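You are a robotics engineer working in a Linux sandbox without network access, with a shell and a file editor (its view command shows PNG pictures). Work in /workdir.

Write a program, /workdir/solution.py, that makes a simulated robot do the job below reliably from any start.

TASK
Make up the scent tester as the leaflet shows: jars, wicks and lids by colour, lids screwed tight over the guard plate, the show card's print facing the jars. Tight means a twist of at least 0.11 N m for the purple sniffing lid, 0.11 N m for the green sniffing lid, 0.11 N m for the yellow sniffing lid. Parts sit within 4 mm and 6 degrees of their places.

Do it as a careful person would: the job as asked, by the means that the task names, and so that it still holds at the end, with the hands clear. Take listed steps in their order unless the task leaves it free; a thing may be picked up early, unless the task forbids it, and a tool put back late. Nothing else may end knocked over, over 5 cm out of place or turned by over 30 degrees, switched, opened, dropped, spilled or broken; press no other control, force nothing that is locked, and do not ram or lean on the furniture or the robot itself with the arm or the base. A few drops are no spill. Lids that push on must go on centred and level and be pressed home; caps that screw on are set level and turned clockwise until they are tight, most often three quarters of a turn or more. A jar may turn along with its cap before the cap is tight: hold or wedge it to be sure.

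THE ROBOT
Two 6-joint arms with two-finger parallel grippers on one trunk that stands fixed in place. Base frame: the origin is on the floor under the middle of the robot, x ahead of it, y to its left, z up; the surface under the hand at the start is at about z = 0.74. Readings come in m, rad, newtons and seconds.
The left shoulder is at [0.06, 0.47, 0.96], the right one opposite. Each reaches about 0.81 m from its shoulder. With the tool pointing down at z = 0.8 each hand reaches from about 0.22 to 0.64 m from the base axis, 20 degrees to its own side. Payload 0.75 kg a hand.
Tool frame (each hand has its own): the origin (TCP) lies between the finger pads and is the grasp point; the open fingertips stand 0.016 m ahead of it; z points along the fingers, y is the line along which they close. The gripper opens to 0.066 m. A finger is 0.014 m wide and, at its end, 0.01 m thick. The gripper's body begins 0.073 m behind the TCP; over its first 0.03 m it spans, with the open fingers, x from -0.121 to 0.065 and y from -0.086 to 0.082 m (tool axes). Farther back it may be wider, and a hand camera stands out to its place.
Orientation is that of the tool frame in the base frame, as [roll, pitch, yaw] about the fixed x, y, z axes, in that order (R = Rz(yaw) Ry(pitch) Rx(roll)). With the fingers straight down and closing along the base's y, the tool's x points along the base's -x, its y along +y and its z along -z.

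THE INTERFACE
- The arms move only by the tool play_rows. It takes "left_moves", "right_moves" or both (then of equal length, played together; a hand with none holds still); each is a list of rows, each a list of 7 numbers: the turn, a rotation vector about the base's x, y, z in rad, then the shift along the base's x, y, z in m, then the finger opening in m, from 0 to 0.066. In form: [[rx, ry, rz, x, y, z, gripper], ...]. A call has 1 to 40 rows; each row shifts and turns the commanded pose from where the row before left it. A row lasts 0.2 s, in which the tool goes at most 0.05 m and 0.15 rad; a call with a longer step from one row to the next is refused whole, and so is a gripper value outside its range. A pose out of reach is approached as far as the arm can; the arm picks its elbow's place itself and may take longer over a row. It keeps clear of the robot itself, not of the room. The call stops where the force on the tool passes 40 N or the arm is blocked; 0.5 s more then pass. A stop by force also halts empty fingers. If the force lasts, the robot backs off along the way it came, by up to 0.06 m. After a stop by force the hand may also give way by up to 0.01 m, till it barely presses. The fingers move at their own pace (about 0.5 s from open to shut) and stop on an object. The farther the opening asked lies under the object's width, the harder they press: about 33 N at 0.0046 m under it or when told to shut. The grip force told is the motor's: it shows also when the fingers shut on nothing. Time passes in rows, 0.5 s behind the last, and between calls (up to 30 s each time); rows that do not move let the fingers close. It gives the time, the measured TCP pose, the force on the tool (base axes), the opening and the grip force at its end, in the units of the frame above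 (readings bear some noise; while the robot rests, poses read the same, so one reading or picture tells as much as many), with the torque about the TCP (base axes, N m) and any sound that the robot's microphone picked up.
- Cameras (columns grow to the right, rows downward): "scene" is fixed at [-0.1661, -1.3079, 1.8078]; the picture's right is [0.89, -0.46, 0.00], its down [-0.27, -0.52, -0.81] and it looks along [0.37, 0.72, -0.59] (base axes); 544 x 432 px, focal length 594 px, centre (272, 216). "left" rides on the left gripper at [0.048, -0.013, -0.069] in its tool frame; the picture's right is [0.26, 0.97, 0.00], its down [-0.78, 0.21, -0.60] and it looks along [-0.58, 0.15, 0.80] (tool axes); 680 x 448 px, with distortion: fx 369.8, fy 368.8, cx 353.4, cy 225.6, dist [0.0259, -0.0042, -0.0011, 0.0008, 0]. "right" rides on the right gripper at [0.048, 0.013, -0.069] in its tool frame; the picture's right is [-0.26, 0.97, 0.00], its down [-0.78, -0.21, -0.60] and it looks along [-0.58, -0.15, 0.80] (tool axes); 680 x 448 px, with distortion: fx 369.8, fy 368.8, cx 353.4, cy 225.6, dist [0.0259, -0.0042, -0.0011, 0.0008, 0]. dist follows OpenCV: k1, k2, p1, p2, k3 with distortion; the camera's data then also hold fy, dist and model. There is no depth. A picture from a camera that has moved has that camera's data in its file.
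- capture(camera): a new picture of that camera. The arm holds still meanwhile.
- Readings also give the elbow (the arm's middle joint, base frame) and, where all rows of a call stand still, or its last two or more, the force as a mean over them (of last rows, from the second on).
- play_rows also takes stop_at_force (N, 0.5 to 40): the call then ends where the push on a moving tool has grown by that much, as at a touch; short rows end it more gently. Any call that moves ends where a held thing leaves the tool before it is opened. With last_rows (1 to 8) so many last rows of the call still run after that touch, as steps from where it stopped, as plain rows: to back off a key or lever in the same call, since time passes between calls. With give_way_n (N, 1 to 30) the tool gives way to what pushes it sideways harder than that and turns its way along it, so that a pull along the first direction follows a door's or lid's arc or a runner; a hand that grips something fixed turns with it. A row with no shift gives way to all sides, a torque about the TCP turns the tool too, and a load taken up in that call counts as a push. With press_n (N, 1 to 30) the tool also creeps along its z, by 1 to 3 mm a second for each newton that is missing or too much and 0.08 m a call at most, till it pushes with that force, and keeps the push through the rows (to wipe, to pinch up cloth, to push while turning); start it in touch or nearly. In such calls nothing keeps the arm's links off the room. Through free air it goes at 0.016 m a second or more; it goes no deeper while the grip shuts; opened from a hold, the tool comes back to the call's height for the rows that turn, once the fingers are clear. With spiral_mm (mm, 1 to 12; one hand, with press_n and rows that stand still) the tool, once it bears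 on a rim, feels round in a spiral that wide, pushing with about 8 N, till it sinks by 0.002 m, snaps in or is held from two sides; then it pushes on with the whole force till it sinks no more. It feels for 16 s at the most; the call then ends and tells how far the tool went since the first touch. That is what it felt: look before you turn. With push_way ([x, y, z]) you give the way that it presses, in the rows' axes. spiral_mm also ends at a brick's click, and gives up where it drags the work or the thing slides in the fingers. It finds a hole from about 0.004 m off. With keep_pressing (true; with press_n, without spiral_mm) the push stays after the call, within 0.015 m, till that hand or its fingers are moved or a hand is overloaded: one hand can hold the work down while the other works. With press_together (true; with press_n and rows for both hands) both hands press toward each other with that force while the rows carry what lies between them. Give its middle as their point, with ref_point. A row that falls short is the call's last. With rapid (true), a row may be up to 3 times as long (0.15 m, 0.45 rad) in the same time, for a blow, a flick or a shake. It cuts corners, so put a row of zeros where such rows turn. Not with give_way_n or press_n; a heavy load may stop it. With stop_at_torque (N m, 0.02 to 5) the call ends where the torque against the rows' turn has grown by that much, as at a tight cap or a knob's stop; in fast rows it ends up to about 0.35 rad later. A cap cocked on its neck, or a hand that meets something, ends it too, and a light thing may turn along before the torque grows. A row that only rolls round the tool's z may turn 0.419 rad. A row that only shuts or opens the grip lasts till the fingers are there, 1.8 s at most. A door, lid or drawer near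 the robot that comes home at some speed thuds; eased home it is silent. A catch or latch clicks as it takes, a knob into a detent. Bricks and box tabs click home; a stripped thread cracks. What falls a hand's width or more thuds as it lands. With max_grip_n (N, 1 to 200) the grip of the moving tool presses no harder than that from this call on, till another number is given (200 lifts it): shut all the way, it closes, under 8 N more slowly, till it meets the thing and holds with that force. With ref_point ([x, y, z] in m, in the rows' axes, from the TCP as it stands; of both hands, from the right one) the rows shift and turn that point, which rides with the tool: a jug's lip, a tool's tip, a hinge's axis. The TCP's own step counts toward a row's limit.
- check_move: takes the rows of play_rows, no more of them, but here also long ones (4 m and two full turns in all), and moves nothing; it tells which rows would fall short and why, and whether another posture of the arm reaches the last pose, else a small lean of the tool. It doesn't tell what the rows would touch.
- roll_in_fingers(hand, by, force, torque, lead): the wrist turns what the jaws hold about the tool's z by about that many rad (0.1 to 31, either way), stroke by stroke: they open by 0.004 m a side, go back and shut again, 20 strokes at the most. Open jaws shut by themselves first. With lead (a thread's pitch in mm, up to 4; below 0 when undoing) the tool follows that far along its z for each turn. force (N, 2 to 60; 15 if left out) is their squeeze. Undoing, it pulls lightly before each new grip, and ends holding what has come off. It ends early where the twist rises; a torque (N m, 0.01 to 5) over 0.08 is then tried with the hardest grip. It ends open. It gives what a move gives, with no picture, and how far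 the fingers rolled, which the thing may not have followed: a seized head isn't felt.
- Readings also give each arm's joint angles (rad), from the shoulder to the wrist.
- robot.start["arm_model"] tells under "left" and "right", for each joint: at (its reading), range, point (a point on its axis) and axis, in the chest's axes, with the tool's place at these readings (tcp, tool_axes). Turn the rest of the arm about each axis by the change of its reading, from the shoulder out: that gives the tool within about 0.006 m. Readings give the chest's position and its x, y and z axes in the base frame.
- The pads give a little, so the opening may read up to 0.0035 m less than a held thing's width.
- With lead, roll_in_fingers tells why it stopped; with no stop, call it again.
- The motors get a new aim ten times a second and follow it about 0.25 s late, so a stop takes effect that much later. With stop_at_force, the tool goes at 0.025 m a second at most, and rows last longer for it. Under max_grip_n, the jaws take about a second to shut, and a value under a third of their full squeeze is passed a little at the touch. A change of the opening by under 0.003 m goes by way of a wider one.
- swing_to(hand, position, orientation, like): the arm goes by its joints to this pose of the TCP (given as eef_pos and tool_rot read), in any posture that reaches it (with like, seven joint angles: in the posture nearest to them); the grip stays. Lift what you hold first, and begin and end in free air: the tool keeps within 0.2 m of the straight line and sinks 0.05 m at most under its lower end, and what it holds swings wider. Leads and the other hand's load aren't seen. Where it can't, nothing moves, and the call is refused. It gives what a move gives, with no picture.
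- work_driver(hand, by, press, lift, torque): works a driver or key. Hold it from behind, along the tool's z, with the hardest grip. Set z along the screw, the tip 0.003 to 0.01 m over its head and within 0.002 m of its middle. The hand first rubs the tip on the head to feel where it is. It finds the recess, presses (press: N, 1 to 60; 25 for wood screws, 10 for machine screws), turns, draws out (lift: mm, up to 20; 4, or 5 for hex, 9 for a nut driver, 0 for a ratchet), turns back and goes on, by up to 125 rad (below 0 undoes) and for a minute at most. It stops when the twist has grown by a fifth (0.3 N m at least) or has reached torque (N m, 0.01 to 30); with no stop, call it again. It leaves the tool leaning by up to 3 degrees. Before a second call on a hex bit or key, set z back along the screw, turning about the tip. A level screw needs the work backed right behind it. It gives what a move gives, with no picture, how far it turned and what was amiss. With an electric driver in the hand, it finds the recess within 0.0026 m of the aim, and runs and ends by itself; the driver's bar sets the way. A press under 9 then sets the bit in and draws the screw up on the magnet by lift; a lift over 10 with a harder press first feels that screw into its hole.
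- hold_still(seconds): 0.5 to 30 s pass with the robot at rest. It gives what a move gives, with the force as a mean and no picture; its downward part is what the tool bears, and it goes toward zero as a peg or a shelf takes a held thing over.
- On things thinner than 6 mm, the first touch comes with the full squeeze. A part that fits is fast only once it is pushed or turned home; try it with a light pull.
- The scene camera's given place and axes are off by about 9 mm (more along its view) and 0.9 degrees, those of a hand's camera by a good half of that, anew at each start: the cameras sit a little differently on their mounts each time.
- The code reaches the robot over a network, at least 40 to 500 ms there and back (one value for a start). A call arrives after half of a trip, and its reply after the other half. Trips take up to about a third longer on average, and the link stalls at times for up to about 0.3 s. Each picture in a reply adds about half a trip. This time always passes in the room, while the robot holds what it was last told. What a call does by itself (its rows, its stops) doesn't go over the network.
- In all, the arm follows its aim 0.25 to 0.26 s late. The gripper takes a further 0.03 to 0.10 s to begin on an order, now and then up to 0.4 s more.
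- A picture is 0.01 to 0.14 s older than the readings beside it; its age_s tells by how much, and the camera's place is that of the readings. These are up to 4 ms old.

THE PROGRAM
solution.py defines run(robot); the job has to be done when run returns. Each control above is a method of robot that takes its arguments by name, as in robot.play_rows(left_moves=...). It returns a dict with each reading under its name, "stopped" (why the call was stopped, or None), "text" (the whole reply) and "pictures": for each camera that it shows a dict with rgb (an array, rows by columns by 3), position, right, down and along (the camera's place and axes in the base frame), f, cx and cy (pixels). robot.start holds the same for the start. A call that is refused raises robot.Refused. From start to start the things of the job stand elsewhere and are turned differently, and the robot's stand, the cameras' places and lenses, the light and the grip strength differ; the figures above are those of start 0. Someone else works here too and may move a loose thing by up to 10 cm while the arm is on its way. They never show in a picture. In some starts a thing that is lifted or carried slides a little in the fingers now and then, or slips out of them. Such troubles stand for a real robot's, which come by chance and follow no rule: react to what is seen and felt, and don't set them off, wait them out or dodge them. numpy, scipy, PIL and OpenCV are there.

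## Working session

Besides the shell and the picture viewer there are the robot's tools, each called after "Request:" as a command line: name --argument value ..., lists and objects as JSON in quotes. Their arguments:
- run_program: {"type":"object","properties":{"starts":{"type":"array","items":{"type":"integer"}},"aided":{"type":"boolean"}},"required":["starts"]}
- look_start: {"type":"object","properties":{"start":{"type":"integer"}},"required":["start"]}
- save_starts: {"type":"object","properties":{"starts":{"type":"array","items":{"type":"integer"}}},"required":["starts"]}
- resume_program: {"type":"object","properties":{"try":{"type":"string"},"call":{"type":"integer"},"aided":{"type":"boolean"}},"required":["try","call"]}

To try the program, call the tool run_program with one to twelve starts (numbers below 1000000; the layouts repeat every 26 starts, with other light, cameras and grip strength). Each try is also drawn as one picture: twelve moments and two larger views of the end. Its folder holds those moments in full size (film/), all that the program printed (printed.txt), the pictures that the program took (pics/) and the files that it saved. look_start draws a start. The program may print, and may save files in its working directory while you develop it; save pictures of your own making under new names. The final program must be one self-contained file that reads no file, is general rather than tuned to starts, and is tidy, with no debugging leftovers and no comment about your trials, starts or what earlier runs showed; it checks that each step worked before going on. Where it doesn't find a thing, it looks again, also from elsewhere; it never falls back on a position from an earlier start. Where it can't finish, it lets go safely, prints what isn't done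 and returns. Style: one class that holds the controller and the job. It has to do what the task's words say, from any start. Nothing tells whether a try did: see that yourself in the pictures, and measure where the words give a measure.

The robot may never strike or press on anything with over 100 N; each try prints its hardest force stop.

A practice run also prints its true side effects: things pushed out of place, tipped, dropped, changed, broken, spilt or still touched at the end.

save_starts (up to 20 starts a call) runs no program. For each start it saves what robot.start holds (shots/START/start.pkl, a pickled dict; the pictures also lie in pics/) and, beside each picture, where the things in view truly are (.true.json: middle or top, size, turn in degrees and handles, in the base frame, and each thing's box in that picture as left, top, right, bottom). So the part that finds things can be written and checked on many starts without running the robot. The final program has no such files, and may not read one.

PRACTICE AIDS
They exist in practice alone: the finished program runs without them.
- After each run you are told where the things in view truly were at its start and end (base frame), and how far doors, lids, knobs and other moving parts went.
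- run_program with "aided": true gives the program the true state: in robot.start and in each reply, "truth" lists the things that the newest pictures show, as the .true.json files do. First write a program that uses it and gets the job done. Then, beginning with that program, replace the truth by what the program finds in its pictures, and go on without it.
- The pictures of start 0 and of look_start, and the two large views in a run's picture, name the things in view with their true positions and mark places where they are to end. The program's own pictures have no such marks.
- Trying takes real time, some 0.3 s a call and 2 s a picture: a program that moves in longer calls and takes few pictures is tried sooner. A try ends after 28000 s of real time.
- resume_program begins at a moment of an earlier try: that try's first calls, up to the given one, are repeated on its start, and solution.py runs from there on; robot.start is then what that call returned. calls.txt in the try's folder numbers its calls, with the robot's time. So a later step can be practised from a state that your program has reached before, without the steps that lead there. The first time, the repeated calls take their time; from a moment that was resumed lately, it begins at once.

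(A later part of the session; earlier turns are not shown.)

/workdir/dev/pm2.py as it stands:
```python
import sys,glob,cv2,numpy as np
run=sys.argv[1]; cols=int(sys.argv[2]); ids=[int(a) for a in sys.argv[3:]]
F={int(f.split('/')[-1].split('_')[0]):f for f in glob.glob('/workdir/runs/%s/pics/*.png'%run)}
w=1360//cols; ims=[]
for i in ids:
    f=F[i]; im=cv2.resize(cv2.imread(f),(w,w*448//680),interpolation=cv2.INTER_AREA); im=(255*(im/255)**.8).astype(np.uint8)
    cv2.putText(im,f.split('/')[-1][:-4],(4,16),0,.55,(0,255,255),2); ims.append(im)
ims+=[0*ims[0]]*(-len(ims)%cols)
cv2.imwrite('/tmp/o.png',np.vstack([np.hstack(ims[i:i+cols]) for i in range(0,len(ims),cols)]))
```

Request:
run_program --starts '[600002,600003,600004,600008,600010,600011,600013,600014,600015,600017,600020,600022]'

```text
start 600002: the program ran to its end; ended at 1086 s after 607 calls; force stops 0; side effects: none; picture: runs/054_start600002/film.png
truly, at the start (base frame, m): tester base middle [0.45, -0.097, 0.754], turned -103.0 degrees; purple scent jar middle [0.62, 0.035, 0.77], turned 151.0 degrees; purple scent wick middle [0.658, 0.201, 0.762], turned -153.0 degrees; green scent jar middle [0.417, 0.098, 0.77], turned 68.0 degrees; green scent wick middle [0.693, 0.093, 0.762], turned -21.0 degrees; yellow scent jar middle [0.499, 0.128, 0.77], turned 97.0 degrees; yellow scent wick middle [0.486, 0.187, 0.762], turned 163.0 degrees; guard plate middle [0.623, -0.122, 0.747], turned -72.0 degrees; teal show card middle [0.625, -0.375, 0.801], turned -106.0 degrees; purple sniffing lid middle [0.481, -0.365, 0.748], turned 87.0 degrees; green sniffing lid middle [0.471, -0.257, 0.748], turned 76.0 degrees; yellow sniffing lid middle [0.365, -0.322, 0.748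], turned 116.0 degrees; card holder middle [0.626, -0.376, 0.752], turned -106.0 degrees; small left-foot grey bear slipper middle [0.387, 0.361, 0.773], turned -88.0 degrees
truly, at the end (base frame, m): tester base middle [0.45, -0.097, 0.754], turned -102.0 degrees; purple scent jar middle [0.454, -0.03, 0.782], turned 167.0 degrees; green scent jar middle [0.44, -0.095, 0.782], turned 76.0 degrees; yellow scent jar middle [0.426, -0.159, 0.782], turned -14.0 degrees; guard plate middle [0.44, -0.095, 0.792], turned -103.0 degrees; teal show card middle [0.506, -0.11, 0.807], turned -102.0 degrees; purple sniffing lid middle [0.454, -0.03, 0.809], turned 134.0 degrees; green sniffing lid middle [0.44, -0.095, 0.809], turned 115.0 degrees; yellow sniffing lid middle [0.426, -0.159, 0.809], turned 134.0 degrees; small right-foot purple rabbit slipper middle [0.388, 0.458, 0.768], turned 85.0 degrees; small left-foot grey bear slipper middle [0.387, 0.361, 0.773], turned -88.0 degrees; purple size ticket middle [0.541, 0.355, 0.767], turned -90.0 degrees; long carton tray middle [0.387, 0.7, 0.753], turned -90.0 degrees; grey size ticket middle [0.577, 0.355, 0.767], turned -90.0 degrees; deep shelf board middle [0.396, -0.738, 0.753], turned -90.0 degrees; ticket holder middle [0.595, 0.355, 0.75], turned -90.0 degrees
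The scent tester is made up.

start 600003: the program ran to its end; ended at 1068 s after 556 calls; force stops 0; side effects: none; picture: runs/054_start600003/film.png
truly, at the start (base frame, m): tester base middle [0.417, 0.061, 0.754], turned -87.0 degrees; purple scent jar middle [0.627, 0.214, 0.77], turned -129.0 degrees; purple scent wick middle [0.534, 0.261, 0.762], turned 129.0 degrees; green scent jar middle [0.339, 0.272, 0.77], turned 177.0 degrees; green scent wick middle [0.536, 0.344, 0.762], turned 124.0 degrees; yellow scent jar middle [0.471, 0.219, 0.77], turned -62.0 degrees; yellow scent wick middle [0.412, 0.244, 0.762], turned 55.0 degrees; guard plate middle [0.607, 0.04, 0.747], turned -70.0 degrees; teal show card middle [0.601, -0.172, 0.801], turned -81.0 degrees; purple sniffing lid middle [0.429, -0.255, 0.748], turned -12.0 degrees; green sniffing lid middle [0.478, -0.131, 0.748], turned 36.0 degrees; yellow sniffing lid middle [0.361, -0.145, 0.748], turned 22.0 degrees; purple size ticket middle [0.541, 0.505, 0.767], turned -90.0 degrees; small left-foot grey bear slipper middle [0.387, 0.511, 0.773], turned -88.0 degrees; grey size ticket middle [0.577, 0.505, 0.767], turned -90.0 degrees; pink size ticket middle [0.613, 0.505, 0.767], turned -90.0 degrees
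truly, at the end (base frame, m): tester base middle [0.417, 0.062, 0.754], turned -87.0 degrees; purple scent jar middle [0.403, 0.127, 0.782], turned -177.0 degrees; green scent jar middle [0.407, 0.061, 0.782], turned 93.0 degrees; yellow scent jar middle [0.41, -0.005, 0.782], turned -88.0 degrees; guard plate middle [0.407, 0.061, 0.792], turned -87.0 degrees; teal show card middle [0.474, 0.064, 0.807], turned -87.0 degrees; purple sniffing lid middle [0.403, 0.127, 0.809], turned 114.0 degrees; green sniffing lid middle [0.407, 0.061, 0.809], turned 96.0 degrees; yellow sniffing lid middle [0.41, -0.005, 0.809], turned 35.0 degrees; small left-foot grey bear slipper middle [0.387, 0.511, 0.773], turned -88.0 degrees; deep shelf board middle [0.396, -0.588, 0.753], turned -90.0 degrees; small right-foot purple rabbit slipper middle [0.388, 0.608, 0.768], turned 85.0 degrees; purple size ticket middle [0.541, 0.505, 0.767], turned -90.0 degrees; grey size ticket middle [0.577, 0.505, 0.767], turned -90.0 degrees; shallow shelf board middle [0.531, -0.588, 0.753], turned -90.0 degrees; ticket holder middle [0.595, 0.505, 0.75], turned -90.0 degrees
Hitch: the card won't go into its place.
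The scent tester is made up.

start 600004: the program ran to its end; ended at 1093 s after 561 calls; force stops 0; side effects: none; picture: runs/054_start600004/film.png
truly, at the start (base frame, m): tester base middle [0.457, 0.034, 0.754], turned -83.0 degrees; purple scent jar middle [0.517, 0.242, 0.77], turned -95.0 degrees; purple scent wick middle [0.419, 0.359, 0.762], turned 108.0 degrees; green scent jar middle [0.398, 0.303, 0.77], turned -12.0 degrees; green scent wick middle [0.595, 0.307, 0.762], turned 28.0 degrees; yellow scent jar middle [0.481, 0.183, 0.77], turned -177.0 degrees; yellow scent wick middle [0.46, 0.356, 0.762], turned -68.0 degrees; guard plate middle [0.656, 0.058, 0.747], turned 95.0 degrees; teal show card middle [0.632, -0.231, 0.801], turned -111.0 degrees; purple sniffing lid middle [0.418, -0.292, 0.748], turned 6.0 degrees; green sniffing lid middle [0.46, -0.178, 0.748], turned 73.0 degrees; yellow sniffing lid middle [0.376, -0.168, 0.748], turned 112.0 degrees; small left-foot grey bear slipper middle [0.387, 0.511, 0.773], turned -88.0 degrees; purple size ticket middle [0.541, 0.505, 0.767], turned -90.0 degrees; grey size ticket middle [0.577, 0.505, 0.767], turned -90.0 degrees; pink size ticket middle [0.613, 0.505, 0.767], turned -90.0 degrees
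truly, at the end (base frame, m): tester base middle [0.457, 0.034, 0.754], turned -83.0 degrees; purple scent jar middle [0.439, 0.098, 0.782], turned -84.0 degrees; green scent jar middle [0.447, 0.032, 0.782], turned -85.0 degrees; yellow scent jar middle [0.454, -0.033, 0.782], turned 96.0 degrees; guard plate middle [0.446, 0.034, 0.792], turned 97.0 degrees; teal show card middle [0.512, 0.04, 0.807], turned -83.0 degrees; purple sniffing lid middle [0.439, 0.098, 0.809], turned 125.0 degrees; green sniffing lid middle [0.447, 0.032, 0.809], turned 140.0 degrees; yellow sniffing lid middle [0.454, -0.033, 0.809], turned 139.0 degrees; small left-foot grey bear slipper middle [0.387, 0.511, 0.773], turned -88.0 degrees; deep shelf board middle [0.396, -0.588, 0.753], turned -90.0 degrees; small right-foot purple rabbit slipper middle [0.388, 0.608, 0.768], turned 85.0 degrees; purple size ticket middle [0.541, 0.505, 0.767], turned -90.0 degrees; shallow shelf board middle [0.531, -0.588, 0.753], turned -90.0 degrees; grey size ticket middle [0.577, 0.505, 0.767], turned -90.0 degrees
Hitch: the right hand doesn't get to where it should.
The scent tester is made up.

start 600008: the program ran to its end; ended at 1218 s after 572 calls; force stops 0; side effects: none; picture: runs/054_start600008/film.png
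truly, at the start (base frame, m): tester base middle [0.471, -0.078, 0.754], turned -92.0 degrees; purple scent jar middle [0.626, 0.215, 0.77], turned 154.0 degrees; purple scent wick middle [0.491, 0.192, 0.762], turned -39.0 degrees; green scent jar middle [0.405, 0.068, 0.77], turned 178.0 degrees; green scent wick middle [0.541, 0.241, 0.762], turned 153.0 degrees; yellow scent jar middle [0.433, 0.142, 0.77], turned 7.0 degrees; yellow scent wick middle [0.543, 0.16, 0.762], turned 0.0 degrees; guard plate middle [0.604, -0.007, 0.747], turned -88.0 degrees; teal show card middle [0.575, -0.357, 0.801], turned -94.0 degrees; purple sniffing lid middle [0.437, -0.314, 0.748], turned 159.0 degrees; green sniffing lid middle [0.587, -0.221, 0.748], turned 105.0 degrees; yellow sniffing lid middle [0.393, -0.22, 0.748], turned -168.0 degrees; small left-foot grey bear slipper middle [0.387, 0.411, 0.773], turned -88.0 degrees; card holder middle [0.577, -0.357, 0.752], turned -94.0 degrees; purple size ticket middle [0.541, 0.405, 0.767], turned -90.0 degrees; grey size ticket middle [0.577, 0.405, 0.767], turned -90.0 degrees
truly, at the end (base frame, m): tester base middle [0.471, -0.077, 0.754], turned -91.0 degrees; purple scent jar middle [0.462, -0.011, 0.782], turned 87.0 degrees; green scent jar middle [0.461, -0.077, 0.782], turned 177.0 degrees; yellow scent jar middle [0.459, -0.143, 0.782], turned -3.0 degrees; guard plate middle [0.461, -0.076, 0.792], turned -92.0 degrees; teal show card middle [0.53, -0.078, 0.807], turned -91.0 degrees; purple sniffing lid middle [0.462, -0.011, 0.809], turned -87.0 degrees; green sniffing lid middle [0.461, -0.077, 0.809], turned -156.0 degrees; yellow sniffing lid middle [0.459, -0.143, 0.809], turned -151.0 degrees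; small left-foot grey bear slipper middle [0.387, 0.411, 0.773], turned -88.0 degrees; purple size ticket middle [0.541, 0.405, 0.767], turned -90.0 degrees; deep shelf board middle [0.397, -0.688, 0.753], turned -90.0 degrees; grey size ticket middle [0.577, 0.405, 0.767], turned -90.0 degrees; card holder middle [0.575, -0.357, 0.752], turned -94.0 degrees; ticket holder middle [0.595, 0.405, 0.75], turned -90.0 degrees; pink size ticket middle [0.613, 0.405, 0.767], turned -90.0 degrees
The scent tester is made up.

start 600010: the program ran to its end; ended at 1103 s after 574 calls; force stops 0; side effects: none; picture: runs/054_start600010/film.png
truly, at the start (base frame, m): tester base middle [0.465, -0.058, 0.754], turned -72.0 degrees; purple scent jar middle [0.667, 0.096, 0.77], turned -46.0 degrees; purple scent wick middle [0.659, 0.157, 0.762], turned 37.0 degrees; green scent jar middle [0.437, 0.14, 0.77], turned -36.0 degrees; green scent wick middle [0.568, 0.209, 0.762], turned -90.0 degrees; yellow scent jar middle [0.551, 0.137, 0.77], turned -74.0 degrees; yellow scent wick middle [0.43, 0.256, 0.762], turned 84.0 degrees; guard plate middle [0.654, -0.056, 0.747], turned 74.0 degrees; teal show card middle [0.638, -0.276, 0.801], turned -79.0 degrees; purple sniffing lid middle [0.539, -0.339, 0.748], turned -72.0 degrees; green sniffing lid middle [0.51, -0.251, 0.748], turned -175.0 degrees; yellow sniffing lid middle [0.441, -0.295, 0.748], turned 105.0 degrees; small left-foot grey bear slipper middle [0.437, 0.411, 0.773], turned -88.0 degrees; purple size ticket middle [0.591, 0.405, 0.767], turned -90.0 degrees; grey size ticket middle [0.627, 0.405, 0.767], turned -90.0 degrees; small right-foot purple rabbit slipper middle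 [0.438, 0.508, 0.768], turned 85.0 degrees
truly, at the end (base frame, m): tester base middle [0.464, -0.058, 0.754], turned -72.0 degrees; purple scent jar middle [0.434, 0.002, 0.782], turned 18.0 degrees; green scent jar middle [0.455, -0.061, 0.782], turned 17.0 degrees; yellow scent jar middle [0.475, -0.124, 0.782], turned -74.0 degrees; guard plate middle [0.455, -0.061, 0.792], turned 108.0 degrees; teal show card middle [0.517, -0.04, 0.807], turned -72.0 degrees; purple sniffing lid middle [0.434, 0.002, 0.809], turned 14.0 degrees; green sniffing lid middle [0.455, -0.061, 0.809], turned -125.0 degrees; yellow sniffing lid middle [0.475, -0.124, 0.809], turned 134.0 degrees; small left-foot grey bear slipper middle [0.437, 0.411, 0.773], turned -88.0 degrees; small right-foot purple rabbit slipper middle [0.438, 0.508, 0.768], turned 85.0 degrees; purple size ticket middle [0.591, 0.405, 0.767], turned -90.0 degrees; deep shelf board middle [0.446, -0.688, 0.753], turned -90.0 degrees
Hitch: the card won't go into its place.
The scent tester is made up.

start 600011: the program ran to its end; ended at 1063 s after 545 calls; force stops 0; side effects: none; picture: runs/054_start600011/film.png
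truly, at the start (base frame, m): tester base middle [0.463, -0.106, 0.754], turned -87.0 degrees; purple scent jar middle [0.657, 0.143, 0.77], turned 114.0 degrees; purple scent wick middle [0.447, 0.181, 0.762], turned -66.0 degrees; green scent jar middle [0.391, 0.062, 0.77], turned -133.0 degrees; green scent wick middle [0.538, 0.133, 0.762], turned 49.0 degrees; yellow scent jar middle [0.478, 0.072, 0.77], turned -104.0 degrees; yellow scent wick middle [0.333, 0.186, 0.762], turned 117.0 degrees; guard plate middle [0.626, -0.019, 0.747], turned 100.0 degrees; teal show card middle [0.626, -0.229, 0.801], turned -77.0 degrees; purple sniffing lid middle [0.428, -0.255, 0.748], turned 22.0 degrees; green sniffing lid middle [0.509, -0.323, 0.748], turned -39.0 degrees; yellow sniffing lid middle [0.352, -0.172, 0.748], turned -100.0 degrees; card holder middle [0.627, -0.229, 0.752], turned -77.0 degrees
truly, at the end (base frame, m): tester base middle [0.463, -0.106, 0.754], turned -87.0 degrees; purple scent jar middle [0.449, -0.04, 0.782], turned -176.0 degrees; green scent jar middle [0.453, -0.106, 0.782], turned -88.0 degrees; yellow scent jar middle [0.457, -0.172, 0.782], turned -178.0 degrees; guard plate middle [0.453, -0.106, 0.792], turned 93.0 degrees; teal show card middle [0.518, -0.103, 0.807], turned -87.0 degrees; purple sniffing lid middle [0.449, -0.04, 0.809], turned 49.0 degrees; green sniffing lid middle [0.453, -0.106, 0.809], turned 18.0 degrees; yellow sniffing lid middle [0.457, -0.172, 0.809], turned -96.0 degrees; small left-foot grey bear slipper middle [0.387, 0.411, 0.773], turned -88.0 degrees; purple size ticket middle [0.541, 0.405, 0.767], turned -90.0 degrees; deep shelf board middle [0.396, -0.688, 0.753], turned -90.0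 degrees; grey size ticket middle [0.577, 0.405, 0.767], turned -90.0 degrees; ticket holder middle [0.595, 0.405, 0.75], turned -90.0 degrees; pink size ticket middle [0.613, 0.405, 0.767], turned -90.0 degrees
The scent tester is made up.

start 600013: the program ran to its end; ended at 972 s after 531 calls; force stops 0; side effects: none; picture: runs/054_start600013/film.png
truly, at the start (base frame, m): tester base middle [0.447, -0.051, 0.754], turned -71.0 degrees; purple scent jar middle [0.591, 0.053, 0.77], turned -100.0 degrees; purple scent wick middle [0.629, 0.174, 0.762], turned 122.0 degrees; green scent jar middle [0.376, 0.132, 0.77], turned -18.0 degrees; green scent wick middle [0.699, 0.133, 0.762], turned -96.0 degrees; yellow scent jar middle [0.495, 0.163, 0.77], turned 152.0 degrees; yellow scent wick middle [0.485, 0.1, 0.762], turned 166.0 degrees; guard plate middle [0.592, -0.087, 0.747], turned -96.0 degrees; teal show card middle [0.572, -0.312, 0.801], turned -98.0 degrees; purple sniffing lid middle [0.436, -0.282, 0.748], turned -138.0 degrees; green sniffing lid middle [0.488, -0.208, 0.748], turned -163.0 degrees; yellow sniffing lid middle [0.353, -0.281, 0.748], turned -44.0 degrees; small left-foot grey bear slipper middle [0.387, 0.411, 0.773], turned -88.0 degrees; card holder middle [0.573, -0.312, 0.752], turned -98.0 degrees
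truly, at the end (base frame, m): tester base middle [0.447, -0.051, 0.754], turned -71.0 degrees; purple scent jar middle [0.416, 0.009, 0.782], turned -162.0 degrees; green scent jar middle [0.438, -0.054, 0.782], turned 18.0 degrees; yellow scent jar middle [0.46, -0.116, 0.782], turned 18.0 degrees; guard plate middle [0.439, -0.053, 0.792], turned -71.0 degrees; teal show card middle [0.499, -0.032, 0.807], turned -71.0 degrees; purple sniffing lid middle [0.416, 0.009, 0.809], turned -102.0 degrees; green sniffing lid middle [0.438, -0.054, 0.809], turned -136.0 degrees; yellow sniffing lid middle [0.46, -0.116, 0.809], turned -23.0 degrees; small left-foot grey bear slipper middle [0.387, 0.411, 0.773], turned -88.0 degrees; deep shelf board middle [0.397, -0.688, 0.753], turned -90.0 degrees; card holder middle [0.571, -0.312, 0.752], turned -98.0 degrees; ticket holder middle [0.595, 0.405, 0.75], turned -90.0 degrees
The scent tester is made up.

start 600014: the program ran to its end; ended at 1310 s after 628 calls; force stops 0; side effects: none; picture: runs/054_start600014/film.png
truly, at the start (base frame, m): tester base middle [0.48, -0.02, 0.754], turned -90.0 degrees; purple scent jar middle [0.622, 0.124, 0.77], turned -18.0 degrees; purple scent wick middle [0.565, 0.198, 0.762], turned -21.0 degrees; green scent jar middle [0.372, 0.12, 0.77], turned -150.0 degrees; green scent wick middle [0.546, 0.25, 0.762], turned -68.0 degrees; yellow scent jar middle [0.504, 0.166, 0.77], turned 167.0 degrees; yellow scent wick middle [0.392, 0.206, 0.762], turned -21.0 degrees; guard plate middle [0.615, -0.016, 0.747], turned -80.0 degrees; teal show card middle [0.588, -0.24, 0.801], turned -78.0 degrees; purple sniffing lid middle [0.459, -0.261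, 0.748], turned 29.0 degrees; green sniffing lid middle [0.464, -0.175, 0.748], turned 110.0 degrees; yellow sniffing lid middle [0.381, -0.253, 0.748], turned 148.0 degrees; card holder middle [0.589, -0.24, 0.752], turned -78.0 degrees
truly, at the end (base frame, m): tester base middle [0.48, -0.02, 0.754], turned -90.0 degrees; purple scent jar middle [0.47, 0.046, 0.782], turned -1.0 degrees; green scent jar middle [0.47, -0.02, 0.782], turned 89.0 degrees; guard plate middle [0.47, -0.02, 0.792], turned -90.0 degrees; teal show card middle [0.539, -0.02, 0.807], turned -90.0 degrees; purple sniffing lid middle [0.47, 0.046, 0.809], turned 130.0 degrees; green sniffing lid middle [0.47, -0.02, 0.809], turned 113.0 degrees; yellow sniffing lid middle [0.47, -0.086, 0.809], turned 164.0 degrees; deep shelf board middle [0.396, -0.638, 0.753], turned -90.0 degrees; shallow shelf board middle [0.531, -0.638, 0.753], turned -90.0 degrees
Hitch: the purple lid won't go into its place.
The scent tester is made up.

start 600015: the program ran to its end; ended at 1224 s after 601 calls; force stops 0; side effects: none; picture: runs/054_start600015/film.png
truly, at the start (base frame, m): tester base middle [0.467, -0.014, 0.754], turned -88.0 degrees; purple scent jar middle [0.631, 0.146, 0.77], turned 120.0 degrees; purple scent wick middle [0.437, 0.153, 0.762], turned 35.0 degrees; green scent jar middle [0.337, 0.133, 0.77], turned 35.0 degrees; green scent wick middle [0.496, 0.266, 0.762], turned -87.0 degrees; yellow scent jar middle [0.535, 0.154, 0.77], turned -55.0 degrees; yellow scent wick middle [0.45, 0.233, 0.762], turned -43.0 degrees; guard plate middle [0.617, -0.017, 0.747], turned -82.0 degrees; teal show card middle [0.564, -0.302, 0.801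], turned -99.0 degrees; purple sniffing lid middle [0.47, -0.242, 0.748], turned -44.0 degrees; green sniffing lid middle [0.468, -0.166, 0.748], turned 23.0 degrees; yellow sniffing lid middle [0.382, -0.224, 0.748], turned 41.0 degrees; card holder middle [0.565, -0.302, 0.752], turned -99.0 degrees; tester leaflet middle [0.806, -0.063, 0.873], turned -86.0 degrees
truly, at the end (base frame, m): tester base middle [0.467, -0.014, 0.754], turned -88.0 degrees; purple scent jar middle [0.455, 0.051, 0.782], turned 92.0 degrees; green scent jar middle [0.457, -0.015, 0.782], turned 91.0 degrees; yellow scent jar middle [0.459, -0.081, 0.782], turned -89.0 degrees; guard plate middle [0.456, -0.014, 0.792], turned -88.0 degrees; teal show card middle [0.525, -0.012, 0.807], turned -88.0 degrees; purple sniffing lid middle [0.455, 0.051, 0.809], turned 47.0 degrees; green sniffing lid middle [0.457, -0.015, 0.809], turned 25.0 degrees; yellow sniffing lid middle [0.459, -0.081, 0.809], turned 62.0 degrees; deep shelf board middle [0.396, -0.638, 0.753], turned -90.0 degrees; card holder middle [0.563, -0.301, 0.752], turned -99.0 degrees; shallow shelf board middle [0.531, -0.638, 0.753], turned -90.0 degrees
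Hitch: the green jar isn't where it was.
The scent tester is made up.

start 600017: the program ran to its end; ended at 962 s after 527 calls; force stops 0; side effects: none; picture: runs/054_start600017/film.png
truly, at the start (base frame, m): tester base middle [0.389, 0.073, 0.754], turned -91.0 degrees; purple scent jar middle [0.614, 0.212, 0.77], turned -110.0 degrees; purple scent wick middle [0.632, 0.295, 0.762], turned 73.0 degrees; green scent jar middle [0.421, 0.279, 0.77], turned -178.0 degrees; green scent wick middle [0.723, 0.284, 0.762], turned 109.0 degrees; yellow scent jar middle [0.507, 0.206, 0.77], turned -130.0 degrees; yellow scent wick middle [0.477, 0.325, 0.762], turned -105.0 degrees; guard plate middle [0.604, 0.071, 0.747], turned 108.0 degrees; teal show card middle [0.577, -0.214, 0.801], turned -92.0 degrees; purple sniffing lid middle [0.483, -0.206, 0.748], turned 108.0 degrees; green sniffing lid middle [0.511, -0.045, 0.748], turned 82.0 degrees; yellow sniffing lid middle [0.391, -0.178, 0.748], turned -103.0 degrees; card holder middle [0.578, -0.214, 0.752], turned -92.0 degrees; small left-foot grey bear slipper middle [0.387, 0.511, 0.773], turned -88.0 degrees; purple size ticket middle [0.541, 0.505, 0.767], turned -90.0 degrees
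truly, at the end (base frame, m): tester base middle [0.389, 0.073, 0.754], turned -91.0 degrees; purple scent jar middle [0.381, 0.139, 0.782], turned 178.0 degrees; green scent jar middle [0.379, 0.073, 0.782], turned 87.0 degrees; yellow scent jar middle [0.378, 0.007, 0.782], turned 177.0 degrees; guard plate middle [0.38, 0.073, 0.792], turned 88.0 degrees; teal show card middle [0.446, 0.072, 0.807], turned -91.0 degrees; purple sniffing lid middle [0.381, 0.139, 0.809], turned 96.0 degrees; green sniffing lid middle [0.379, 0.073, 0.809], turned 106.0 degrees; yellow sniffing lid middle [0.378, 0.007, 0.809], turned -67.0 degrees; small left-foot grey bear slipper middle [0.387, 0.511, 0.773], turned -88.0 degrees; small right-foot purple rabbit slipper middle [0.388, 0.608, 0.768], turned 85.0 degrees; deep shelf board middle [0.396, -0.588, 0.753], turned -90.0 degrees; purple size ticket middle [0.541, 0.505, 0.767], turned -90.0 degrees; shallow shelf board middle [0.531, -0.588, 0.753], turned -90.0 degrees; grey size ticket middle [0.577, 0.505, 0.767], turned -90.0 degrees
Hitch: the purple lid won't go into its place.
The scent tester is made up.

start 600020: the program ran to its end; ended at 1241 s after 572 calls; force stops 0; side effects: none; picture: runs/054_start600020/film.png
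truly, at the start (base frame, m): tester base middle [0.481, -0.079, 0.754], turned 100.0 degrees; purple scent jar middle [0.631, 0.157, 0.77], turned 179.0 degrees; purple scent wick middle [0.467, 0.122, 0.762], turned 72.0 degrees; green scent jar middle [0.346, 0.032, 0.77], turned -136.0 degrees; green scent wick middle [0.475, 0.204, 0.762], turned 144.0 degrees; yellow scent jar middle [0.562, 0.066, 0.77], turned 179.0 degrees; yellow scent wick middle [0.523, 0.121, 0.762], turned -166.0 degrees; guard plate middle [0.626, -0.099, 0.747], turned -84.0 degrees; teal show card middle [0.584, -0.332, 0.801], turned -75.0 degrees; purple sniffing lid middle [0.382, -0.382, 0.748], turned -105.0 degrees; green sniffing lid middle [0.489, -0.279, 0.748], turned -32.0 degrees; yellow sniffing lid middle [0.346, -0.278, 0.748], turned -98.0 degrees; small left-foot grey bear slipper middle [0.387, 0.411, 0.773], turned -88.0 degrees; card holder middle [0.585, -0.331, 0.752], turned -75.0 degrees; purple size ticket middle [0.541, 0.405, 0.767], turned -90.0 degrees; grey size ticket middle [0.577, 0.405, 0.767], turned -90.0 degrees
truly, at the end (base frame, m): tester base middle [0.481, -0.079, 0.754], turned 100.0 degrees; purple scent jar middle [0.503, -0.142, 0.782], turned 10.0 degrees; yellow scent jar middle [0.48, -0.012, 0.782], turned 99.0 degrees; guard plate middle [0.491, -0.077, 0.792], turned -81.0 degrees; teal show card middle [0.422, -0.09, 0.807], turned 100.0 degrees; purple sniffing lid middle [0.503, -0.142, 0.809], turned -66.0 degrees; green sniffing lid middle [0.491, -0.078, 0.809], turned 52.0 degrees; yellow sniffing lid middle [0.48, -0.012, 0.809], turned 24.0 degrees; small left-foot grey bear slipper middle [0.387, 0.411, 0.773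], turned -88.0 degrees; small right-foot purple rabbit slipper middle [0.387, 0.508, 0.768], turned 85.0 degrees; purple size ticket middle [0.541, 0.405, 0.767], turned -90.0 degrees; deep shelf board middle [0.397, -0.688, 0.753], turned -90.0 degrees; grey size ticket middle [0.577, 0.405, 0.767], turned -90.0 degrees; card holder middle [0.582, -0.332, 0.752], turned -75.0 degrees; ticket holder middle [0.595, 0.405, 0.75], turned -90.0 degrees; pink size ticket middle [0.613, 0.405, 0.767], turned -90.0 degrees
The scent tester is made up.

start 600022: the program ran to its end; ended at 1089 s after 570 calls; force stops 0; side effects: none; picture: runs/054_start600022/film.png
truly, at the start (base frame, m): tester base middle [0.471, -0.078, 0.754], turned -93.0 degrees; purple scent jar middle [0.567, 0.152, 0.77], turned -77.0 degrees; purple scent wick middle [0.456, 0.196, 0.762], turned -168.0 degrees; green scent jar middle [0.478, 0.084, 0.77], turned 45.0 degrees; green scent wick middle [0.594, 0.043, 0.762], turned 175.0 degrees; yellow scent jar middle [0.56, 0.091, 0.77], turned 173.0 degrees; yellow scent wick middle [0.363, 0.041, 0.762], turned -21.0 degrees; guard plate middle [0.616, -0.085, 0.747], turned 104.0 degrees; teal show card middle [0.582, -0.401, 0.801], turned -112.0 degrees; purple sniffing lid middle [0.42, -0.261, 0.748], turned -180.0 degrees; green sniffing lid middle [0.549, -0.235, 0.748], turned 8.0 degrees; yellow sniffing lid middle [0.345, -0.097, 0.748], turned -110.0 degrees; card holder middle [0.583, -0.401, 0.752], turned -112.0 degrees; small left-foot grey bear slipper middle [0.387, 0.361, 0.773], turned -88.0 degrees
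truly, at the end (base frame, m): tester base middle [0.47, -0.077, 0.754], turned -93.0 degrees; purple scent jar middle [0.463, -0.011, 0.782], turned -94.0 degrees; green scent jar middle [0.46, -0.077, 0.782], turned -4.0 degrees; yellow scent jar middle [0.456, -0.142, 0.782], turned 85.0 degrees; guard plate middle [0.46, -0.078, 0.792], turned -94.0 degrees; teal show card middle [0.525, -0.08, 0.807], turned -93.0 degrees; purple sniffing lid middle [0.463, -0.011, 0.809], turned -77.0 degrees; green sniffing lid middle [0.46, -0.077, 0.809], turned 39.0 degrees; yellow sniffing lid middle [0.456, -0.142, 0.809], turned -140.0 degrees; small right-foot purple rabbit slipper middle [0.388, 0.458, 0.768], turned 85.0 degrees; small left-foot grey bear slipper middle [0.387, 0.361, 0.773], turned -88.0 degrees; long carton tray middle [0.387, 0.7, 0.753], turned -90.0 degrees; grey size ticket middle [0.577, 0.355, 0.767], turned -90.0 degrees; card holder middle [0.582, -0.401, 0.752], turned -112.0 degrees; deep shelf board middle [0.396, -0.738, 0.753], turned -90.0 degrees; ticket holder middle [0.595, 0.355, 0.75], turned -90.0 degrees
Hitch: the purple jar won't go into its place.
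The scent tester is made up.
```

```bash
cd /workdir/dev; python3 pm2.py 053_start600016 3 555 565 568 578 579 582; cp /tmp/o.png /tmp/a.png; python3 pm2.py 053_start600005 3 593 604 613 625 626 629; python3 -c "
import cv2,numpy as np
cv2.imwrite('/tmp/d.png',np.vstack([cv2.imread('/tmp/a.png'),cv2.imread('/tmp/o.png')]))"
```

```text
(no output)
```

View /tmp/d.png

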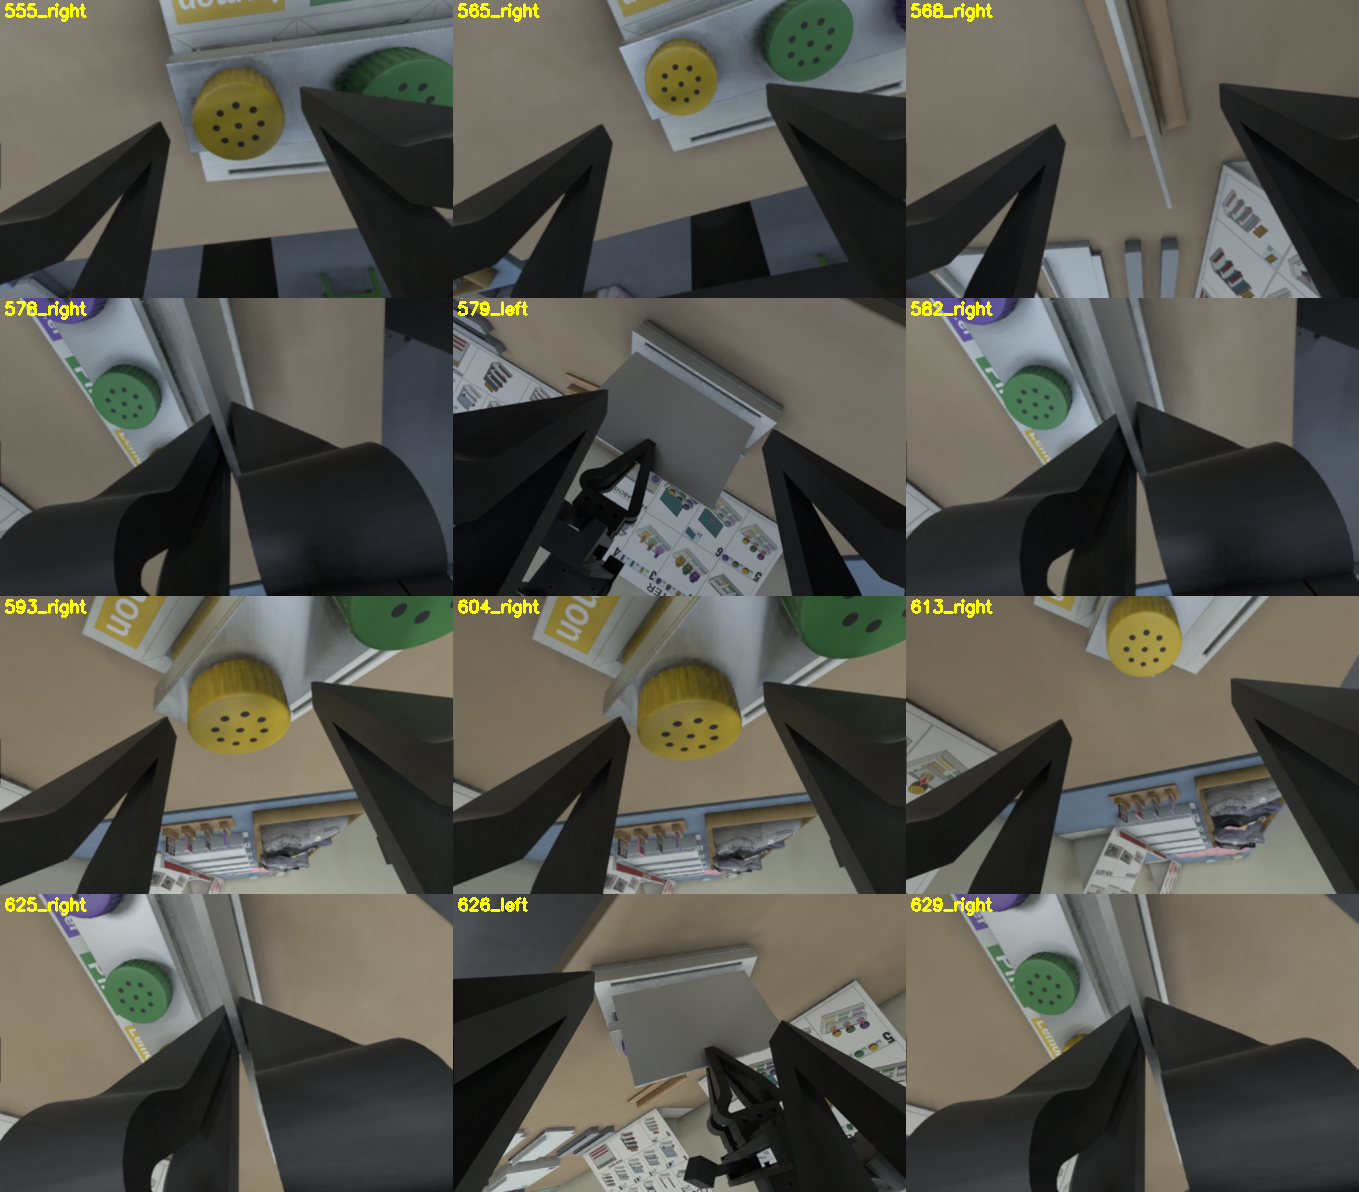

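Request:
run_program --starts '[600025,600026,600027]'

```text
start 600025: the program ran to its end; ended at 987 s after 527 calls; force stops 0; side effects: none; picture: runs/055_start600025/film.png
truly, at the start (base frame, m): tester base middle [0.437, -0.039, 0.754], turned -94.0 degrees; purple scent jar middle [0.611, 0.263, 0.77], turned -41.0 degrees; purple scent wick middle [0.434, 0.26, 0.762], turned -18.0 degrees; green scent jar middle [0.452, 0.152, 0.77], turned -103.0 degrees; green scent wick middle [0.67, 0.174, 0.762], turned -168.0 degrees; yellow scent jar middle [0.597, 0.09, 0.77], turned -74.0 degrees; yellow scent wick middle [0.521, 0.124, 0.762], turned 14.0 degrees; guard plate middle [0.651, -0.054, 0.747], turned 70.0 degrees; teal show card middle [0.577, -0.262, 0.801], turned -85.0 degrees; purple sniffing lid middle [0.481, -0.313, 0.748], turned 154.0 degrees; green sniffing lid middle [0.466, -0.191, 0.748], turned 66.0 degrees; yellow sniffing lid middle [0.39, -0.256, 0.748], turned 144.0 degrees; card holder middle [0.578, -0.261, 0.752], turned -85.0 degrees
truly, at the end (base frame, m): tester base middle [0.437, -0.039, 0.754], turned -94.0 degrees; purple scent jar middle [0.431, 0.028, 0.782], turned -4.0 degrees; green scent jar middle [0.427, -0.038, 0.782], turned 175.0 degrees; yellow scent jar middle [0.422, -0.104, 0.782], turned -95.0 degrees; guard plate middle [0.426, -0.038, 0.792], turned 86.0 degrees; teal show card middle [0.495, -0.042, 0.807], turned -94.0 degrees; purple sniffing lid middle [0.431, 0.028, 0.809], turned -96.0 degrees; green sniffing lid middle [0.427, -0.038, 0.809], turned 86.0 degrees; yellow sniffing lid middle [0.422, -0.104, 0.809], turned 173.0 degrees; small left-foot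 grey bear slipper middle [0.387, 0.461, 0.773], turned -88.0 degrees; small right-foot purple rabbit slipper middle [0.388, 0.558, 0.768], turned 85.0 degrees; deep shelf board middle [0.396, -0.638, 0.753], turned -90.0 degrees; purple size ticket middle [0.541, 0.455, 0.767], turned -90.0 degrees; grey size ticket middle [0.577, 0.455, 0.767], turned -90.0 degrees; ticket holder middle [0.595, 0.455, 0.75], turned -90.0 degrees; pink size ticket middle [0.613, 0.455, 0.767], turned -90.0 degrees
The scent tester is made up.

start 600026: the program ran to its end; ended at 690 s after 318 calls; force stops 0; side effects: scent guard is still touched; picture: runs/055_start600026/film.png
truly, at the start (base frame, m): tester base middle [0.49, -0.106, 0.754], turned -90.0 degrees; purple scent jar middle [0.602, 0.023, 0.77], turned 31.0 degrees; purple scent wick middle [0.522, 0.057, 0.762], turned -107.0 degrees; green scent jar middle [0.416, 0.06, 0.77], turned -157.0 degrees; green scent wick middle [0.554, 0.146, 0.762], turned 137.0 degrees; yellow scent jar middle [0.492, 0.137, 0.77], turned 20.0 degrees; yellow scent wick middle [0.358, 0.2, 0.762], turned 134.0 degrees; guard plate middle [0.608, -0.138, 0.747], turned -87.0 degrees; teal show card middle [0.586, -0.345, 0.801], turned -90.0 degrees; purple sniffing lid middle [0.492, -0.435, 0.748], turned -51.0 degrees; green sniffing lid middle [0.407, -0.26, 0.748], turned -88.0 degrees; yellow sniffing lid middle [0.472, -0.36, 0.748], turned 161.0 degrees; small left-foot grey bear slipper middle [0.387, 0.361, 0.773], turned -88.0 degrees; purple size ticket middle [0.541, 0.355, 0.767], turned -90.0 degrees; card holder middle [0.587, -0.345, 0.752], turned -90.0 degrees; grey size ticket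 middle [0.577, 0.355, 0.767], turned -90.0 degrees
truly, at the end (base frame, m): tester base middle [0.489, -0.106, 0.754], turned -90.0 degrees; purple scent jar middle [0.479, -0.04, 0.782], turned 0.0 degrees; purple scent wick middle [0.479, -0.04, 0.788], turned -108.0 degrees; green scent jar middle [0.48, -0.106, 0.782], turned -90.0 degrees; green scent wick middle [0.481, -0.106, 0.788], turned 76.0 degrees; yellow scent jar middle [0.48, -0.172, 0.782], turned 0.0 degrees; yellow scent wick middle [0.48, -0.172, 0.788], turned 99.0 degrees; guard plate middle [0.246, -0.446, 1.01], turned -180.0 degrees; teal show card middle [0.586, -0.345, 0.801], turned -90.0 degrees; purple sniffing lid middle [0.492, -0.435, 0.748], turned -51.0 degrees; green sniffing lid middle [0.407, -0.26, 0.748], turned -88.0 degrees; yellow sniffing lid middle [0.472, -0.36, 0.748], turned 161.0 degrees; small right-foot purple rabbit slipper middle [0.387, 0.458, 0.768], turned 85.0 degrees; small left-foot grey bear slipper middle [0.387, 0.361, 0.773], turned -88.0 degrees; purple size ticket middle [0.541, 0.355, 0.767], turned -90.0 degrees; long carton tray middle [0.387, 0.7, 0.753], turned -90.0 degrees
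Hitch: there is no room to set the plate down.
Hitch: there is no room to set the plate down.
Hitch: there is no room to set the plate down.
Hitch: there is no room to set the plate down.
Hitch: there is no room to set the plate down.
Hitch: there is no room to set the plate down.
Hitch: there is no room to set the plate down.
Hitch: there is no room to set the plate down.
Hitch: there is no room to set the plate down.
Hitch: there is no room to set the plate down.
Hitch: there is no room to set the plate down.
Hitch: there is no room to set the plate down.
Hitch: there is no room to set the plate down.
Not done: plate, purple lid, green lid, yellow lid, card.

start 600027: the program ran to its end; ended at 1066 s after 539 calls; force stops 0; side effects: none; picture: runs/055_start600027/film.png
truly, at the start (base frame, m): tester base middle [0.444, -0.094, 0.754], turned -43.0 degrees; purple scent jar middle [0.655, 0.038, 0.77], turned 160.0 degrees; purple scent wick middle [0.514, 0.126, 0.762], turned 74.0 degrees; green scent jar middle [0.432, 0.089, 0.77], turned -169.0 degrees; green scent wick middle [0.559, 0.191, 0.762], turned 178.0 degrees; yellow scent jar middle [0.589, 0.071, 0.77], turned -98.0 degrees; yellow scent wick middle [0.331, 0.159, 0.762], turned -91.0 degrees; guard plate middle [0.612, -0.127, 0.747], turned -97.0 degrees; teal show card middle [0.626, -0.344, 0.801], turned -75.0 degrees; purple sniffing lid middle [0.415, -0.297, 0.748], turned -76.0 degrees; green sniffing lid middle [0.512, -0.286, 0.748], turned -94.0 degrees; yellow sniffing lid middle [0.352, -0.28, 0.748], turned 108.0 degrees; small left-foot grey bear slipper middle [0.387, 0.361, 0.773], turned -88.0 degrees
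truly, at the end (base frame, m): tester base middle [0.444, -0.094, 0.754], turned -43.0 degrees; green scent jar middle [0.438, -0.102, 0.782], turned 136.0 degrees; yellow scent jar middle [0.485, -0.147, 0.782], turned -135.0 degrees; guard plate middle [0.437, -0.1, 0.792], turned 137.0 degrees; teal show card middle [0.486, -0.051, 0.807], turned -43.0 degrees; green sniffing lid middle [0.438, -0.102, 0.809], turned -82.0 degrees; yellow sniffing lid middle [0.485, -0.147, 0.809], turned 119.0 degrees; small left-foot grey bear slipper middle [0.387, 0.361, 0.773], turned -88.0 degrees; purple size ticket middle [0.541, 0.355, 0.767], turned -90.0 degrees; grey size ticket middle [0.577, 0.355, 0.767], turned -90.0 degrees; long carton tray middle [0.387, 0.7, 0.753], turned -90.0 degrees; ticket holder middle [0.595, 0.355, 0.75], turned -90.0 degrees; pink size ticket middle [0.613, 0.355, 0.767], turned -90.0 degrees; deep shelf board middle [0.396, -0.738, 0.753], turned -90.0 degrees
The scent tester is made up.
```

```bash
cd /workdir/runs; for d in 053_* 054_* 055_*; do echo "== $d $(cmp -s $d/solution.py ../solution.py && echo same)"; cut -c1-150 $d/printed.txt; done; tail -5 054_start600022/calls.txt
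```

```text
== 053_start600005 same
Hitch: the right arm was stopped: stopped in row 5 (right hand): the held thing left the tool; the commanded pose is now the measured one.
The scent tester is made up.
== 053_start600006 same
Hitch: the plate won't go into its place.
Hitch: the plate has swung in the fingers.
Hitch: the purple lid won't go into its place.
The scent tester is made up.
== 053_start600007 same
The scent tester is made up.
== 053_start600009 same
The scent tester is made up.
== 053_start600012 same
Hitch: the left arm was stopped: stopped in row 9 (left hand): the held thing left the tool; the commanded pose is now the measured one.
Hitch: the yellow jar isn't where it was.
The scent tester is made up.
== 053_start600016 same
The scent tester is made up.
== 053_start600018 same
Hitch: the left arm was stopped: stopped in row 17 (left hand): the held thing left the tool; the commanded pose is now the measured one.
Hitch: the purple jar isn't where it was.
Hitch: the purple jar can't be made out in the fingers.
Hitch: the purple jar isn't where it was.
Hitch: the purple lid isn't where it was.
The scent tester is made up.
== 053_start600019 same
Hitch: the purple lid isn't where it was.
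Hitch: no way was found to take the purple lid to its place.
The scent tester is made up.
== 053_start600021 same
Hitch: the purple lid doesn't sit right.
Hitch: the right arm was stopped: stopped in row 28 (right hand): the held thing left the tool; the commanded pose is now the measured one.
Hitch: the purple lid isn't where it was.
The scent tester is made up.
== 053_start600023 same
The scent tester is made up.
== 053_start600024 same
Hitch: the right arm was stopped: stopped in row 37 (right hand): the held thing left the tool; the commanded pose is now the measured one.
The scent tester is made up.
== 053_start600038 same
The scent tester is made up.
== 054_start600002 same
The scent tester is made up.
== 054_start600003 same
Hitch: the card won't go into its place.
The scent tester is made up.
== 054_start600004 same
Hitch: the right hand doesn't get to where it should.
The scent tester is made up.
== 054_start600008 same
The scent tester is made up.
== 054_start600010 same
Hitch: the card won't go into its place.
The scent tester is made up.
== 054_start600011 same
The scent tester is made up.
== 054_start600013 same
The scent tester is made up.
== 054_start600014 same
Hitch: the purple lid won't go into its place.
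The scent tester is made up.
== 054_start600015 same
Hitch: the green jar isn't where it was.
The scent tester is made up.
== 054_start600017 same
Hitch: the purple lid won't go into its place.
The scent tester is made up.
== 054_start600020 same
The scent tester is made up.
== 054_start600022 same
Hitch: the purple jar won't go into its place.
The scent tester is made up.
== 055_start600025 same
The scent tester is made up.
== 055_start600026 same
Hitch: there is no room to set the plate down.
Hitch: there is no room to set the plate down.
Hitch: there is no room to set the plate down.
Hitch: there is no room to set the plate down.
Hitch: there is no room to set the plate down.
Hitch: there is no room to set the plate down.
Hitch: there is no room to set the plate down.
Hitch: there is no room to set the plate down.
Hitch: there is no room to set the plate down.
Hitch: there is no room to set the plate down.
Hitch: there is no room to set the plate down.
Hitch: there is no room to set the plate down.
Hitch: there is no room to set the plate down.
Not done: plate, purple lid, green lid, yellow lid, card.
== 055_start600027 same
The scent tester is made up.
566 1078.5 s play_rows
567 1080.0 s play_rows
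568 1080.1 s capture
569 1085.3 s play_rows
570 1088.9 s play_rows
```

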